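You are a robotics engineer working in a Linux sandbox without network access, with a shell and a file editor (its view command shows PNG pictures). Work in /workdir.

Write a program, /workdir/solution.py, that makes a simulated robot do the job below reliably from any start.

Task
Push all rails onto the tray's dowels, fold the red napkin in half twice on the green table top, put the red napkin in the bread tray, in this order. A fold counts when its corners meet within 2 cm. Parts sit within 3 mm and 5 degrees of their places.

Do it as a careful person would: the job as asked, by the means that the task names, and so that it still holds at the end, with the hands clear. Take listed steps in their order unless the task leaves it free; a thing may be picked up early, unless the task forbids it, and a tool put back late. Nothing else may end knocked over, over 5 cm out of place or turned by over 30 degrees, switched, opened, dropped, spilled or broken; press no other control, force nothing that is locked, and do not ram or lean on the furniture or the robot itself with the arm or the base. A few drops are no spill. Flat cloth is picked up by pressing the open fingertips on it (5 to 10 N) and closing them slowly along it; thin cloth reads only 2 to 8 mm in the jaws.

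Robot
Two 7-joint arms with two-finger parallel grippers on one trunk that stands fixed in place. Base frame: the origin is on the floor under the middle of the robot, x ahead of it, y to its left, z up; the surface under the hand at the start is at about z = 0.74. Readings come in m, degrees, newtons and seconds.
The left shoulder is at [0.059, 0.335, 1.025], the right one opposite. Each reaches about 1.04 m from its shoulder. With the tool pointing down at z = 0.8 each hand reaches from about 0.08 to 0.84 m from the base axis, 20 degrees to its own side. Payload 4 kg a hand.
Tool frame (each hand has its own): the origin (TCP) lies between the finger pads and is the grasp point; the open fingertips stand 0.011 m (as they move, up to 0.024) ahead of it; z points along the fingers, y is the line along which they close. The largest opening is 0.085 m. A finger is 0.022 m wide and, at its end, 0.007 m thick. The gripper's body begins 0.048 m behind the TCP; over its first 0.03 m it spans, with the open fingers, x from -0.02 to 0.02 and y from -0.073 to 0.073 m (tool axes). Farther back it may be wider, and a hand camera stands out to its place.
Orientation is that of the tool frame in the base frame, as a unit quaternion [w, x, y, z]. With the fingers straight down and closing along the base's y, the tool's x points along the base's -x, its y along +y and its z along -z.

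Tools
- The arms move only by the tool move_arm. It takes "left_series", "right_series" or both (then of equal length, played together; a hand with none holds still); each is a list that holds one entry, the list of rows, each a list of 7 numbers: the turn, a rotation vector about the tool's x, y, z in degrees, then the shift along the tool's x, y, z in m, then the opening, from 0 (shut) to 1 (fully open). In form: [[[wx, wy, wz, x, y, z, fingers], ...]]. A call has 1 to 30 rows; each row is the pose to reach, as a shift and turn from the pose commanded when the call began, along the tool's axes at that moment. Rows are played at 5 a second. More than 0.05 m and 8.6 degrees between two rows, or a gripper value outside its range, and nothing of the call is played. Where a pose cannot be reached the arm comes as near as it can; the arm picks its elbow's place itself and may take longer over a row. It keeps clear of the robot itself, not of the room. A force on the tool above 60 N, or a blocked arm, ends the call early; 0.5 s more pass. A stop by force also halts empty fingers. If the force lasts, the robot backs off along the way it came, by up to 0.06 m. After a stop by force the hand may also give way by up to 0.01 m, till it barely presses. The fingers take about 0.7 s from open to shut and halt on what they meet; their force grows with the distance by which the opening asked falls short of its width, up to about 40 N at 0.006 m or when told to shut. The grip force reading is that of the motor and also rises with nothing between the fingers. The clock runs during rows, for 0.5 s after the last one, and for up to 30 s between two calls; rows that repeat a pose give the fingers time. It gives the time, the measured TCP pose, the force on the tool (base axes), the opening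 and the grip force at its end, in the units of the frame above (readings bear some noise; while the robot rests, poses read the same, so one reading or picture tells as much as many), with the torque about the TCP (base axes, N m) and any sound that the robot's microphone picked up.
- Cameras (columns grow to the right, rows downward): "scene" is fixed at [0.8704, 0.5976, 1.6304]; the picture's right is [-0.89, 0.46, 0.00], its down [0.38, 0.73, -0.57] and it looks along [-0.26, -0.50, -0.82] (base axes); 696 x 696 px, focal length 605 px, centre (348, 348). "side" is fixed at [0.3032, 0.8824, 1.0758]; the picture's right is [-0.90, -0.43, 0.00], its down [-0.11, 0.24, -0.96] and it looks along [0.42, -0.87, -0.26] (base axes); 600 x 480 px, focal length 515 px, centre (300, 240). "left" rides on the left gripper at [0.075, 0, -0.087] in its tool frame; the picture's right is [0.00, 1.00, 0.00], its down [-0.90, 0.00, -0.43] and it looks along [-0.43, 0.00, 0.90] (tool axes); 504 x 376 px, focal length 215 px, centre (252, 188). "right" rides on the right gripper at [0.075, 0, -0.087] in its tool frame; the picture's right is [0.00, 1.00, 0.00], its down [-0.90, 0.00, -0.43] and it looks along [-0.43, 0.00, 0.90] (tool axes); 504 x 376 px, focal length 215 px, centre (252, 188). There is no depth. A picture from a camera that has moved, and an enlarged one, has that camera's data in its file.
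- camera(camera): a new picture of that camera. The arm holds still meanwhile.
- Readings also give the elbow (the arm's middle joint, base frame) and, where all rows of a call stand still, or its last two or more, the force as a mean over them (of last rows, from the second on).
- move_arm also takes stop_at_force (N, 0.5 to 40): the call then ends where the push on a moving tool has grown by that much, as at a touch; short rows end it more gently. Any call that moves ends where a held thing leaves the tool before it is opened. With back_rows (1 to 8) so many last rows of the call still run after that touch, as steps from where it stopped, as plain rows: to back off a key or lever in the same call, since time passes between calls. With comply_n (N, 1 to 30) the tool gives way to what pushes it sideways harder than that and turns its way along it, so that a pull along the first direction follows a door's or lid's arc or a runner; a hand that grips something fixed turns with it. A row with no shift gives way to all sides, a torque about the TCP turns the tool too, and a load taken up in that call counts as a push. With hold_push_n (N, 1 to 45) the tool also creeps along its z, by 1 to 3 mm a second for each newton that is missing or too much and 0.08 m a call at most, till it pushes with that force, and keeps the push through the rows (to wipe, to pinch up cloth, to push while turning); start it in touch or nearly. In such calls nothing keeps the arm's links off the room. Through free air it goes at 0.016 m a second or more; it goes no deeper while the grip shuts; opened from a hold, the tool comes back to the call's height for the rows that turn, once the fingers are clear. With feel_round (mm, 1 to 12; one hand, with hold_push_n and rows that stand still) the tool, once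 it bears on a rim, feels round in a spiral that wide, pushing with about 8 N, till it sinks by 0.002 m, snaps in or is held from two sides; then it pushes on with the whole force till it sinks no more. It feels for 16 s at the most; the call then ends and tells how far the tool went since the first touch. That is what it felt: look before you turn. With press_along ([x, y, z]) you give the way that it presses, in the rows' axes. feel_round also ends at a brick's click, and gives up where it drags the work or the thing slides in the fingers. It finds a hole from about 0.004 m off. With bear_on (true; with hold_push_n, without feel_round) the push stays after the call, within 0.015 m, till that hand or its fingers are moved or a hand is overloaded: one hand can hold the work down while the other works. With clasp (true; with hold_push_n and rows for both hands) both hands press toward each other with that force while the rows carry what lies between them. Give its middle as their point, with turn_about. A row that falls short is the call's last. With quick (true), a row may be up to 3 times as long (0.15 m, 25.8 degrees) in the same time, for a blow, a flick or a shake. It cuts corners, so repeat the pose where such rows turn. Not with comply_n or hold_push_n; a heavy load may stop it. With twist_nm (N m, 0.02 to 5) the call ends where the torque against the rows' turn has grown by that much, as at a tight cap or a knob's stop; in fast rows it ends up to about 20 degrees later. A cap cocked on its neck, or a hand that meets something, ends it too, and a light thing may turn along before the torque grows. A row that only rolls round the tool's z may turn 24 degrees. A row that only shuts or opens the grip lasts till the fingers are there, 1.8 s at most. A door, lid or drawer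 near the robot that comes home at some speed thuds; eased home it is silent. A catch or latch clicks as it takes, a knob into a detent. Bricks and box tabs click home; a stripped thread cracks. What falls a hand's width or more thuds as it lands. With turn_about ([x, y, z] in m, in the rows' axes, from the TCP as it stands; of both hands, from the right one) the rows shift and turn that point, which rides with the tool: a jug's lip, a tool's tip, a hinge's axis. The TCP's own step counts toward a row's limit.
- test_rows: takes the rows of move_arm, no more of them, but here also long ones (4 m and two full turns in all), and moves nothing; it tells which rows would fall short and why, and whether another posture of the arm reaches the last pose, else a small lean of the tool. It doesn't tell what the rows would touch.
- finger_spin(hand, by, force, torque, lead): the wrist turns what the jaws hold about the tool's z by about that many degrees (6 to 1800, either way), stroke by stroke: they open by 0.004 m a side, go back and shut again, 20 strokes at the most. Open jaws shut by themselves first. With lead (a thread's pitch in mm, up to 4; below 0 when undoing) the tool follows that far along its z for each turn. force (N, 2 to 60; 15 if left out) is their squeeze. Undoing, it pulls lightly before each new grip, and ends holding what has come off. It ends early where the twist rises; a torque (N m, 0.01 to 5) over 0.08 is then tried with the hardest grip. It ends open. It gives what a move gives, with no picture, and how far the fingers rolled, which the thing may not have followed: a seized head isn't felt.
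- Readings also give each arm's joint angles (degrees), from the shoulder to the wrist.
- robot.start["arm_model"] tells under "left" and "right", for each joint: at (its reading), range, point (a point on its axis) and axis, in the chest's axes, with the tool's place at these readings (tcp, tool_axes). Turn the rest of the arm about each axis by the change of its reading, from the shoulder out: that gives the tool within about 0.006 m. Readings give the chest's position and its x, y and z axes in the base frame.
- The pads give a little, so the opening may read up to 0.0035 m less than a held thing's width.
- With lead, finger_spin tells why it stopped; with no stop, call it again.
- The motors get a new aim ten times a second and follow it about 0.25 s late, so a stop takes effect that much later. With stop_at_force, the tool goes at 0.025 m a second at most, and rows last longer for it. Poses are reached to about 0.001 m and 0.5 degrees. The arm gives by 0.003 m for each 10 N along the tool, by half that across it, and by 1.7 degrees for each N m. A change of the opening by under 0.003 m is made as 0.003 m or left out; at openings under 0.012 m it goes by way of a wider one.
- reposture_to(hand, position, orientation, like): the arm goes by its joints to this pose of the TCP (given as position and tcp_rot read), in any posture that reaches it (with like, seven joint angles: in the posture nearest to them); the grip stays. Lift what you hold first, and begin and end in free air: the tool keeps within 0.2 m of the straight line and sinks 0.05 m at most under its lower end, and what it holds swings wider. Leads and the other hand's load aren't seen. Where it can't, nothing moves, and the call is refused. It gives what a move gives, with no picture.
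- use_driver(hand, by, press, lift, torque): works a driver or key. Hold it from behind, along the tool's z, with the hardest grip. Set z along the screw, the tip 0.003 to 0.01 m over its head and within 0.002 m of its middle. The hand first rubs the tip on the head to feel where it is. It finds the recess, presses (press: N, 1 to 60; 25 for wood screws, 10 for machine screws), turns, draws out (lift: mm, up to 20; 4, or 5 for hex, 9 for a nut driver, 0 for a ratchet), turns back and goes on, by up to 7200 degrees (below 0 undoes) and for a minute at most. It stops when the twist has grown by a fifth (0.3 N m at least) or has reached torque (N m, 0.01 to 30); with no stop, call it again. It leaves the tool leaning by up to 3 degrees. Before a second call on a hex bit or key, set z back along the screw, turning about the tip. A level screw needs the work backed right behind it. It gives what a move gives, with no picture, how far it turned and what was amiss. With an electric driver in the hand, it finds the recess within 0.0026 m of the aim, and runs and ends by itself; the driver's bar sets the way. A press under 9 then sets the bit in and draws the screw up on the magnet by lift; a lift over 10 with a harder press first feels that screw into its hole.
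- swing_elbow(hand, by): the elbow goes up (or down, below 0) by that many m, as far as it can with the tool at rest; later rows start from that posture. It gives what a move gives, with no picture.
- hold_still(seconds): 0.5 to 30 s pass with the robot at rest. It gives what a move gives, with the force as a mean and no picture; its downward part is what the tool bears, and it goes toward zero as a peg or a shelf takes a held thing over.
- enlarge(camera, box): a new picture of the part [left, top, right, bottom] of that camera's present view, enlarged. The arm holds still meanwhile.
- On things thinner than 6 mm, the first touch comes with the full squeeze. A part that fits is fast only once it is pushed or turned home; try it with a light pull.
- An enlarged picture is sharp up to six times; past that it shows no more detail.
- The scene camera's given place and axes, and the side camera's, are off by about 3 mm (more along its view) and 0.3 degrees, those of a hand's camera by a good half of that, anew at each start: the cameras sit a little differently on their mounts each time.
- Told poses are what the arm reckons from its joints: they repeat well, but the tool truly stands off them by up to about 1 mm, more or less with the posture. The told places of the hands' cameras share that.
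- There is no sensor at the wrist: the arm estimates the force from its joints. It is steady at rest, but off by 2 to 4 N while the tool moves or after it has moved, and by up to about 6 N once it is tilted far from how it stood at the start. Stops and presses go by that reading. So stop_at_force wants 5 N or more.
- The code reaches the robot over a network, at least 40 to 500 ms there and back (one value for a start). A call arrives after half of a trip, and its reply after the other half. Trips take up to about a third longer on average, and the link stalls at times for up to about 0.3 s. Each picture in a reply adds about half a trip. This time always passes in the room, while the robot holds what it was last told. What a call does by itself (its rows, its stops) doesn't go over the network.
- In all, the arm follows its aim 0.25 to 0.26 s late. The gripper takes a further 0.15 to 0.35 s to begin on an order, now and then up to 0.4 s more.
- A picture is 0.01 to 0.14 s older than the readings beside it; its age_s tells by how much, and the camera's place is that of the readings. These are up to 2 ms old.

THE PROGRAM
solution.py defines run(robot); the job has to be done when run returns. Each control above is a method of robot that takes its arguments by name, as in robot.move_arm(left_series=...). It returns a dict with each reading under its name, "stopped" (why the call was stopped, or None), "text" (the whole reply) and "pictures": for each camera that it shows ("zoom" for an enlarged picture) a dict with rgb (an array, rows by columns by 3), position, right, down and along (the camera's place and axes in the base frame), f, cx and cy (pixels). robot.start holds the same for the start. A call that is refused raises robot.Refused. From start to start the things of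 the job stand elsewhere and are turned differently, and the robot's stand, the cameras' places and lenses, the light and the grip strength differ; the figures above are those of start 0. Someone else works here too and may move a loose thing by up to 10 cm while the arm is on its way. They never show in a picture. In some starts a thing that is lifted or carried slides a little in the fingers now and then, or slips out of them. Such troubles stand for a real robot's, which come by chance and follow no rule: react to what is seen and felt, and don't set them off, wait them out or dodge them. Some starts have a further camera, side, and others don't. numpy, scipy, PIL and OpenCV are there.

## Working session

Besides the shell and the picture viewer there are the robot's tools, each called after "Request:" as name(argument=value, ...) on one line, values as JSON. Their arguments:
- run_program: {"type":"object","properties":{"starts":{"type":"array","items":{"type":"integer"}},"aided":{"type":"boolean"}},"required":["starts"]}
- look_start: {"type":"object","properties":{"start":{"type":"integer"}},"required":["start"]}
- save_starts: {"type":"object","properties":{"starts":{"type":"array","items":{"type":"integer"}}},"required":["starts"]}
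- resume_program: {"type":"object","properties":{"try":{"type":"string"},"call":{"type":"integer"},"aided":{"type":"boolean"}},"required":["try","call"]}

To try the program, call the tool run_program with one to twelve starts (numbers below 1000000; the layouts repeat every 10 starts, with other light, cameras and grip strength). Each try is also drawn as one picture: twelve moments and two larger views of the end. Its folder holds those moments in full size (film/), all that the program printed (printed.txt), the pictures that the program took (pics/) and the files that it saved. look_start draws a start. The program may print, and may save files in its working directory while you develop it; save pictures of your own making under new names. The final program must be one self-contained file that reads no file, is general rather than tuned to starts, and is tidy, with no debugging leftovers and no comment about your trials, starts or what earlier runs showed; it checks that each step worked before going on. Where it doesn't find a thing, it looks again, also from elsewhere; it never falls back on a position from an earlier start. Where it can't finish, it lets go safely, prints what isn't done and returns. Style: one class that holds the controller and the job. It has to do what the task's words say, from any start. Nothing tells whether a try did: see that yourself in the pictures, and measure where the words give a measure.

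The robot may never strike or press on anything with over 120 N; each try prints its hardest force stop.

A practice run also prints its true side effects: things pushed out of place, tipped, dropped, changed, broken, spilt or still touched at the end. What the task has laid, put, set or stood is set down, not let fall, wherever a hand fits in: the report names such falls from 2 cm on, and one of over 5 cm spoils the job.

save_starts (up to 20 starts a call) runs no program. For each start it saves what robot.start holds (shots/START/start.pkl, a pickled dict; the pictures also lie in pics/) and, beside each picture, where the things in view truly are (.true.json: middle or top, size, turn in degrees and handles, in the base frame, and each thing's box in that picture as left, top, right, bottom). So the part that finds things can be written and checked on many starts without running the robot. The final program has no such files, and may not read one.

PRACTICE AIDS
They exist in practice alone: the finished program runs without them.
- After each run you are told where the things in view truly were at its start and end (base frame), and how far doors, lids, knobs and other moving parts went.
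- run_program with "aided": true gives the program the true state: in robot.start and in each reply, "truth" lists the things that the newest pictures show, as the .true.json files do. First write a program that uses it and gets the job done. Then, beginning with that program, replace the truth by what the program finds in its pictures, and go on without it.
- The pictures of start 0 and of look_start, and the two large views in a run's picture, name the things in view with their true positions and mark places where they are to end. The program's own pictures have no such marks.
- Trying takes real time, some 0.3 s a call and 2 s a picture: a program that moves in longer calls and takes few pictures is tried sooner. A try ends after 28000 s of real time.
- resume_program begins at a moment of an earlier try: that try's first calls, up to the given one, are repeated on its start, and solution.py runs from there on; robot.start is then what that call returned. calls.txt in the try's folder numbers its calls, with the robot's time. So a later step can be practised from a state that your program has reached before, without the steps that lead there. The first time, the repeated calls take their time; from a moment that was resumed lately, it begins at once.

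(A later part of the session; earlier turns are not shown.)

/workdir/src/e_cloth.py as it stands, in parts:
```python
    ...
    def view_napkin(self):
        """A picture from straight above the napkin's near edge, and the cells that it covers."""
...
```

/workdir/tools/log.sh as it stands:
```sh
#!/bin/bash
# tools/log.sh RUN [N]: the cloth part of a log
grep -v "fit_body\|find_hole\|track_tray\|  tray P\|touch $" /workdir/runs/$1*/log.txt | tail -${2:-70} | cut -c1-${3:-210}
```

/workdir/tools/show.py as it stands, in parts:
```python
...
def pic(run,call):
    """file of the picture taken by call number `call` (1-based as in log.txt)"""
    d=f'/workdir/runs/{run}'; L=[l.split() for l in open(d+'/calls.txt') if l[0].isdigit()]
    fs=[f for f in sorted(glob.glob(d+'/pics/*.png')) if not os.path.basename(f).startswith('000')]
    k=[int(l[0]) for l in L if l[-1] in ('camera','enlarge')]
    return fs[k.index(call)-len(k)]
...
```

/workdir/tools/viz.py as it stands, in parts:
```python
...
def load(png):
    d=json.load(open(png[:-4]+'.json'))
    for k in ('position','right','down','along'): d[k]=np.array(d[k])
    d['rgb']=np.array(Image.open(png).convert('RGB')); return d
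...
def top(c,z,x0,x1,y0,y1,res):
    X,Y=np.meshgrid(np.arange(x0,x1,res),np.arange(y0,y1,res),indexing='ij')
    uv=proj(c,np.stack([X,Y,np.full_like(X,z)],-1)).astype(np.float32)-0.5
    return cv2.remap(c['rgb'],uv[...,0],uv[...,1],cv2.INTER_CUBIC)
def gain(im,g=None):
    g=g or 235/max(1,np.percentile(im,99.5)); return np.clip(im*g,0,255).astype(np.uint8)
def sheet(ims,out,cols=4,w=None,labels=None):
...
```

```bash
cd /workdir; tools/log.sh 038 100
```

```text
  < own_corners = () [call 549 cpu 0.1]
  > pinch (right, ([ 0.52  -0.106  0.74 ], 10.368455, 0.0000, 0.0000))  [call 550 t=1175]
     gaps [0.0831, 0.0027] {}
  > lay_out ()  [call 556 t=1196]
< view_napkin = (view, arr(440, 1000)) [call 564 cpu 0.1]
   sides [0.1208 0.312 ] fill 0.70 folds 0
   napkin [[908,-116,748],[650,-58,763],[503,-146,749],[751,-163,755]] open 0.3 pairs [145 164 171 248 264 406]
< next_hem = None [call 564 cpu 0.0]
> spread (view, arr(440, 1000), 23)  [call 564 t=1215]
  < own_corners = () [call 564 cpu 0.1]
  > pinch (right, ([ 0.516 -0.128  0.74 ], 14.2500305, 0.0000, 0.0000))  [call 565 t=1218]
     gaps [0.0831, 0.0077] {}
  > lay_out ()  [call 571 t=1228]
< view_napkin = (view, arr(440, 1000)) [call 579 cpu 0.1]
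   sides [0.1269 0.3156] fill 0.60 folds 0
   napkin [[521,-181,741],[744,-110,743],[890,-59,745],[709,-78,752]] open 0.27 pairs [ 48 154 182 214 234 388]
< next_hem = None [call 579 cpu 0.0]
> spread (view, arr(440, 1000), 24)  [call 579 t=1247]
  < own_corners = () [call 579 cpu 0.1]
  > pinch (right, ([ 0.538 -0.18   0.74 ], 20.196787, 0.0000, 0.0000))  [call 580 t=1249]
     gaps [0.0831, 0.002] {}
  > lay_out ()  [call 586 t=1260]
< view_napkin = (view, arr(440, 1000)) [call 595 cpu 0.1]
   sides [0.1181 0.32  ] fill 0.63 folds 0
   napkin [[921,-116,741],[725,-90,743],[527,-71,750],[745,-153,760]] open 0.27 pairs [ 68 180 197 199 233 396]
< next_hem = None [call 595 cpu 0.0]
> spread (view, arr(440, 1000), 25)  [call 595 t=1280]
  < own_corners = () [call 595 cpu 0.1]
  > pinch (right, ([ 0.53  -0.074  0.74 ], -1.4814571, 0.0000, 0.0000))  [call 596 t=1283]
     gaps [0.0831, 0.0027] {}
  > lay_out ()  [call 603 t=1303]
< view_napkin = (view, arr(440, 1000)) [call 612 cpu 0.1]
   sides [0.1337 0.3177] fill 0.57 folds 0
   napkin [[555,-59,748],[745,-161,775],[851,-109,767],[788,-114,756]] open 0.25 pairs [ 64  66 118 217 239 300]
< next_hem = None [call 612 cpu 0.0]
> spread (view, arr(440, 1000), 26)  [call 612 t=1327]
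  < own_corners = () [call 612 cpu 0.1]
  > pinch (right, ([ 0.576 -0.058  0.74 ], 6.621804, 0.0000, 0.0000))  [call 613 t=1329]
  ! pinch: the napkin is no longer where it was seen [call 615]
! spread: the napkin is no longer where it was seen [call 615]
Once more: the napkin is no longer where it was seen
< view_napkin = (view, arr(440, 1000)) [call 617 cpu 0.1]
   sides [0.1326 0.3157] fill 0.57 folds 0
   napkin [[555,-59,748],[745,-161,775],[851,-109,767],[788,-114,756]] open 0.25 pairs [ 64  66 118 217 239 300]
< next_hem = None [call 617 cpu 0.0]
> spread (view, arr(440, 1000), 27)  [call 617 t=1334]
  < own_corners = () [call 617 cpu 0.1]
  > pinch (right, ([ 0.576 -0.058  0.74 ], 3.5468535, 0.0000, 0.0000))  [call 618 t=1336]
  ! pinch: the napkin is no longer where it was seen [call 621]
! spread: the napkin is no longer where it was seen [call 621]
Once more: the napkin is no longer where it was seen
< view_napkin = (view, arr(440, 1000)) [call 624 cpu 0.1]
   sides [0.1334 0.3157] fill 0.57 folds 0
   napkin [[555,-59,748],[745,-161,775],[851,-109,767],[788,-114,756]] open 0.25 pairs [ 64  66 118 217 239 300]
< next_hem = None [call 624 cpu 0.0]
> spread (view, arr(440, 1000), 28)  [call 624 t=1350]
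  < own_corners = () [call 624 cpu 0.1]
  > pinch (right, ([ 0.576 -0.058  0.74 ], 4.8288455, 0.0000, 0.0000))  [call 625 t=1352]
  ! pinch: the napkin is no longer where it was seen [call 628]
! spread: the napkin is no longer where it was seen [call 628]
Once more: the napkin is no longer where it was seen
Crash ks")
                                                               ^^^^^^^^^^^^^^^^^^^^^^^^^^^^^^^^^^^^^^^
RuntimeError: too many setbacks

Traceback (most recent call last):
  File "solution.py", line 1458, in fold_and_place_napkin
    self.spread(view, cover, spreads - 1)
    ~~~~~~~~~~~^^^^^^^^^^^^^^^^^^^^^^^^^^
  File "solution.py", line 1530, in g
    r = f(self, *a, **k)
  File "solution.py", line 1306, in spread
    self.pinch(hand, plan[hand])
    ~~~~~~~~~~^^^^^^^^^^^^^^^^^^
  File "solution.py", line 1530, in g
    r = f(self, *a, **k)
  File "solution.py", line 1265, in pinch
    self.check_cloth(hand, corner.p[None], level(corner.inward))
    ~~~~~~~~~~~~~~~~^^^^^^^^^^^^^^^^^^^^^^^^^^^^^^^^^^^^^^^^^^^^
  File "solution.py", line 1218, in check_cloth
    raise Setback("the napkin is no longer where it was seen")
<run_path>.Setback: the napkin is no longer where it was seen

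During handling of the above exception, another exception occurred:

Traceback (most recent call last):
  File "solution.py", line 1592, in run
    _main(job)
    ~~~~~^^^^^
  File "solution.py", line 1602, in _main
    job.fold_and_place_napkin()
    ~~~~~~~~~~~~~~~~~~~~~~~~~^^
  File "solution.py", line 1471, in fold_and_place_napkin
    print("Once more:", setback)
    ~~~~~^^^^^^^^^^^^^^^^^^^^^^^
  File "solution.py", line 1494, in print
    if _count[0] > _count[1] and a[0].startswith("Once more"): raise RuntimeError("too many setbacks")
                                                               ^^^^^^^^^^^^^^^^^^^^^^^^^^^^^^^^^^^^^^^
RuntimeError: too many setbacks
END call 628 t 1358.4
```

```bash
cd /workdir; tools/log.sh 038 1000 | head -64 | cut -c1-190; cat > tools/naps.py <<'E'
"""tools/naps.py RUN [first] [count]: top views at each view_napkin, with the true corners"""
import sys,re,ast; sys.path.insert(0,'/workdir/tools')
from show import *
run=os.path.basename(glob.glob(f'/workdir/runs/{sys.argv[1]}*')[0]); a=int(sys.argv[2]) if len(sys.argv)>2 else 0; n=int(sys.argv[3]) if len(sys.argv)>3 else 12
L=open(f'/workdir/runs/{run}/log.txt').read().split('\n'); ims=[];lab=[]
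for i,l in enumerate(L):
    m=re.match(r'< view_napkin.*call (\d+)',l)
    if m: 
        t=re.search(r'napkin (\[\[.*\]\])',L[i+2]); ims.append((int(m[1]),np.array(ast.literal_eval(t[1]))/1000 if t else []))
out=[]
for call,t in ims[a:a+n]:
    v=viz.load(pic(run,call)); x0,y0=0.46,v['position'][1]-0.22
    im=np.ascontiguousarray(viz.gain(viz.top(v,0.742,x0,x0+0.46,y0,y0+0.44,0.00125)))
    for p in t: cv2.circle(im,(int((p[1]-y0)*800),int((p[0]-x0)*800)),4,(255,255,0),1)
    out.append(im[::-1,::-1]); lab.append(call)
viz.sheet(out,'/tmp/m.png',min(len(out),5),None,lab)
E
python3 tools/naps.py 038 0 15
```

```text
< measure_bench = None [call 199 cpu 0.0]
   bench P([0.499 0.    0.74 ]|[-0.2  0.   0. ])
< view_napkin = (view, arr(440, 1000)) [call 205 cpu 0.4]
   sides [0.1968 0.2227] fill 0.74 folds 0
   napkin [[727,-55,741],[767,-117,759],[688,-214,741],[616,12,741]] open 0.32 pairs [ 75 126 129 163 199 237]
< next_hem = None [call 205 cpu 0.0]
> spread (view, arr(440, 1000), 0)  [call 205 t=299]
  < own_corners = (([0.615 0.01  0.742], -67.6142, 0.9179, 0.68676805), ([ 0.687 -0.211  0.742], 104.9268, 0.9060, 0.65911293)) [call 205 cpu 0.2]
  < edge_end = ([ 0.686 -0.208  0.74 ], 101.92677, 0.0000, 0.0000) [call 205 cpu 0.0]
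  < edge_end = ([0.616 0.008 0.74 ], -69.1142, 0.0000, 0.0000) [call 205 cpu 0.0]
  > pinch (right, ([ 0.687 -0.211  0.742], 104.9268, 0.9060, 0.65911293))  [call 206 t=301]
     gaps [0.0852, 0.002] {}
  > pinch (left, ([0.615 0.01  0.742], -67.6142, 0.9179, 0.68676805))  [call 211 t=324]
     gaps [0.0015, 0.002] {}
  > lay_out ()  [call 220 t=342]
< view_napkin = (view, arr(440, 1000)) [call 227 cpu 0.1]
   sides [0.2696 0.3144] fill 0.96 folds 0
   napkin [[605,152,741],[623,-167,741],[814,-156,751],[819,153,742]] open 0.78 pairs [191 214 309 319 372 375]
  < own_corners = (([0.869 0.158 0.742], -128.8847, 0.9108, 0.7468581), ([ 0.623 -0.166  0.742], 50.3851, 0.9117, 0.66864556), ([0.604 0.151 0.742], -46.7453, 0.8661, 0.47733974)) [call 227 
< next_hem = ([0.604 0.151 0.742], [ 0.623 -0.166  0.742]) [call 227 cpu 0.1]
> drag (P([ 0.6135 -0.0075  0.74  ]|[3.4 0.  0. ]), P([0.471  0.0001 0.74  ]|[-0.2  0.   0. ]))  [call 227 t=359]
< view_napkin = (view, arr(440, 1000)) [call 234 cpu 0.1]
   sides [0.2604 0.3173] fill 0.95 folds 0
   napkin [[484,157,721],[489,-158,716],[668,-160,753],[689,151,742]] open 0.75 pairs [182 206 311 315 367 368]
  < own_corners = (([0.741 0.155 0.742], -130.8108, 0.8835, 0.73179686)) [call 234 cpu 0.1]
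< next_hem = None [call 234 cpu 0.1]
> spread (view, arr(440, 1000), 1)  [call 234 t=372]
  < own_corners = (([0.741 0.155 0.742], -130.8108, 0.8835, 0.73179686)) [call 234 cpu 0.1]
  < edge_end = ([0.482 0.142 0.74 ], -22.998709, 0.0000, 0.0000) [call 234 cpu 0.0]
  > pinch (right, ([0.482 0.142 0.74 ], -22.998709, 0.0000, 0.0000))  [call 235 t=374]
     gaps [0.0848, 0.002] {}
  > pinch (left, ([0.741 0.155 0.742], -130.8108, 0.8835, 0.73179686))  [call 240 t=386]
  ! pinch: the napkin is no longer where it was seen [call 242]
! spread: the napkin is no longer where it was seen [call 242]
Once more: the napkin is no longer where it was seen
< view_napkin = (view, arr(440, 1000)) [call 246 cpu 0.1]
   sides [0.262 0.316] fill 0.92 folds 0
   napkin [[485,161,723],[486,-145,710],[660,-154,754],[683,154,742]] open 0.73 pairs [179 199 306 309 359 361]
  < own_corners = (([0.735 0.158 0.742], -131.1203, 0.9202, 0.73592603)) [call 246 cpu 0.1]
< next_hem = None [call 246 cpu 0.1]
> spread (view, arr(440, 1000), 2)  [call 246 t=400]
  < own_corners = (([0.735 0.158 0.742], -131.1203, 0.9202, 0.73592603)) [call 246 cpu 0.1]
  < edge_end = ([0.476 0.142 0.74 ], -30.314798, 0.0000, 0.0000) [call 246 cpu 0.0]
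  > pinch (left, ([0.735 0.158 0.742], -131.1203, 0.9202, 0.73592603))  [call 247 t=403]
     gaps [0.002, 0.0831] {}
  > lay_out ()  [call 253 t=416]
< view_napkin = (view, arr(440, 1000)) [call 261 cpu 0.1]
   sides [0.1391 0.3087] fill 0.72 folds 0
   napkin [[661,142,756],[608,92,741],[694,72,741],[867,69,764]] open 0.29 pairs [ 74  78  88 174 218 261]
< next_hem = None [call 261 cpu 0.0]
> spread (view, arr(440, 1000), 3)  [call 261 t=435]
  < own_corners = () [call 261 cpu 0.1]
  > pinch (left, ([0.612 0.092 0.74 ], 41.958157, 0.0000, 0.0000))  [call 262 t=438]
     gaps [0.0015, 0.0831] {}
  > lay_out ()  [call 268 t=451]
< view_napkin = (view, arr(440, 1000)) [call 277 cpu 0.1]
   sides [0.1695 0.2773] fill 0.69 folds 0
   napkin [[732,54,748],[874,118,755],[708,153,743],[646,95,741]] open 0.31 pairs [ 84  95 101 155 170 229]
< next_hem = None [call 277 cpu 0.0]
> spread (view, arr(440, 1000), 4)  [call 277 t=474]
  < own_corners = () [call 277 cpu 0.1]
  > pinch (left, ([0.658 0.122 0.74 ], -33.11849, 0.0000, 0.0000))  [call 278 t=477]
     gaps [0.0024, 0.0831] {}
  > lay_out ()  [call 284 t=488]
```

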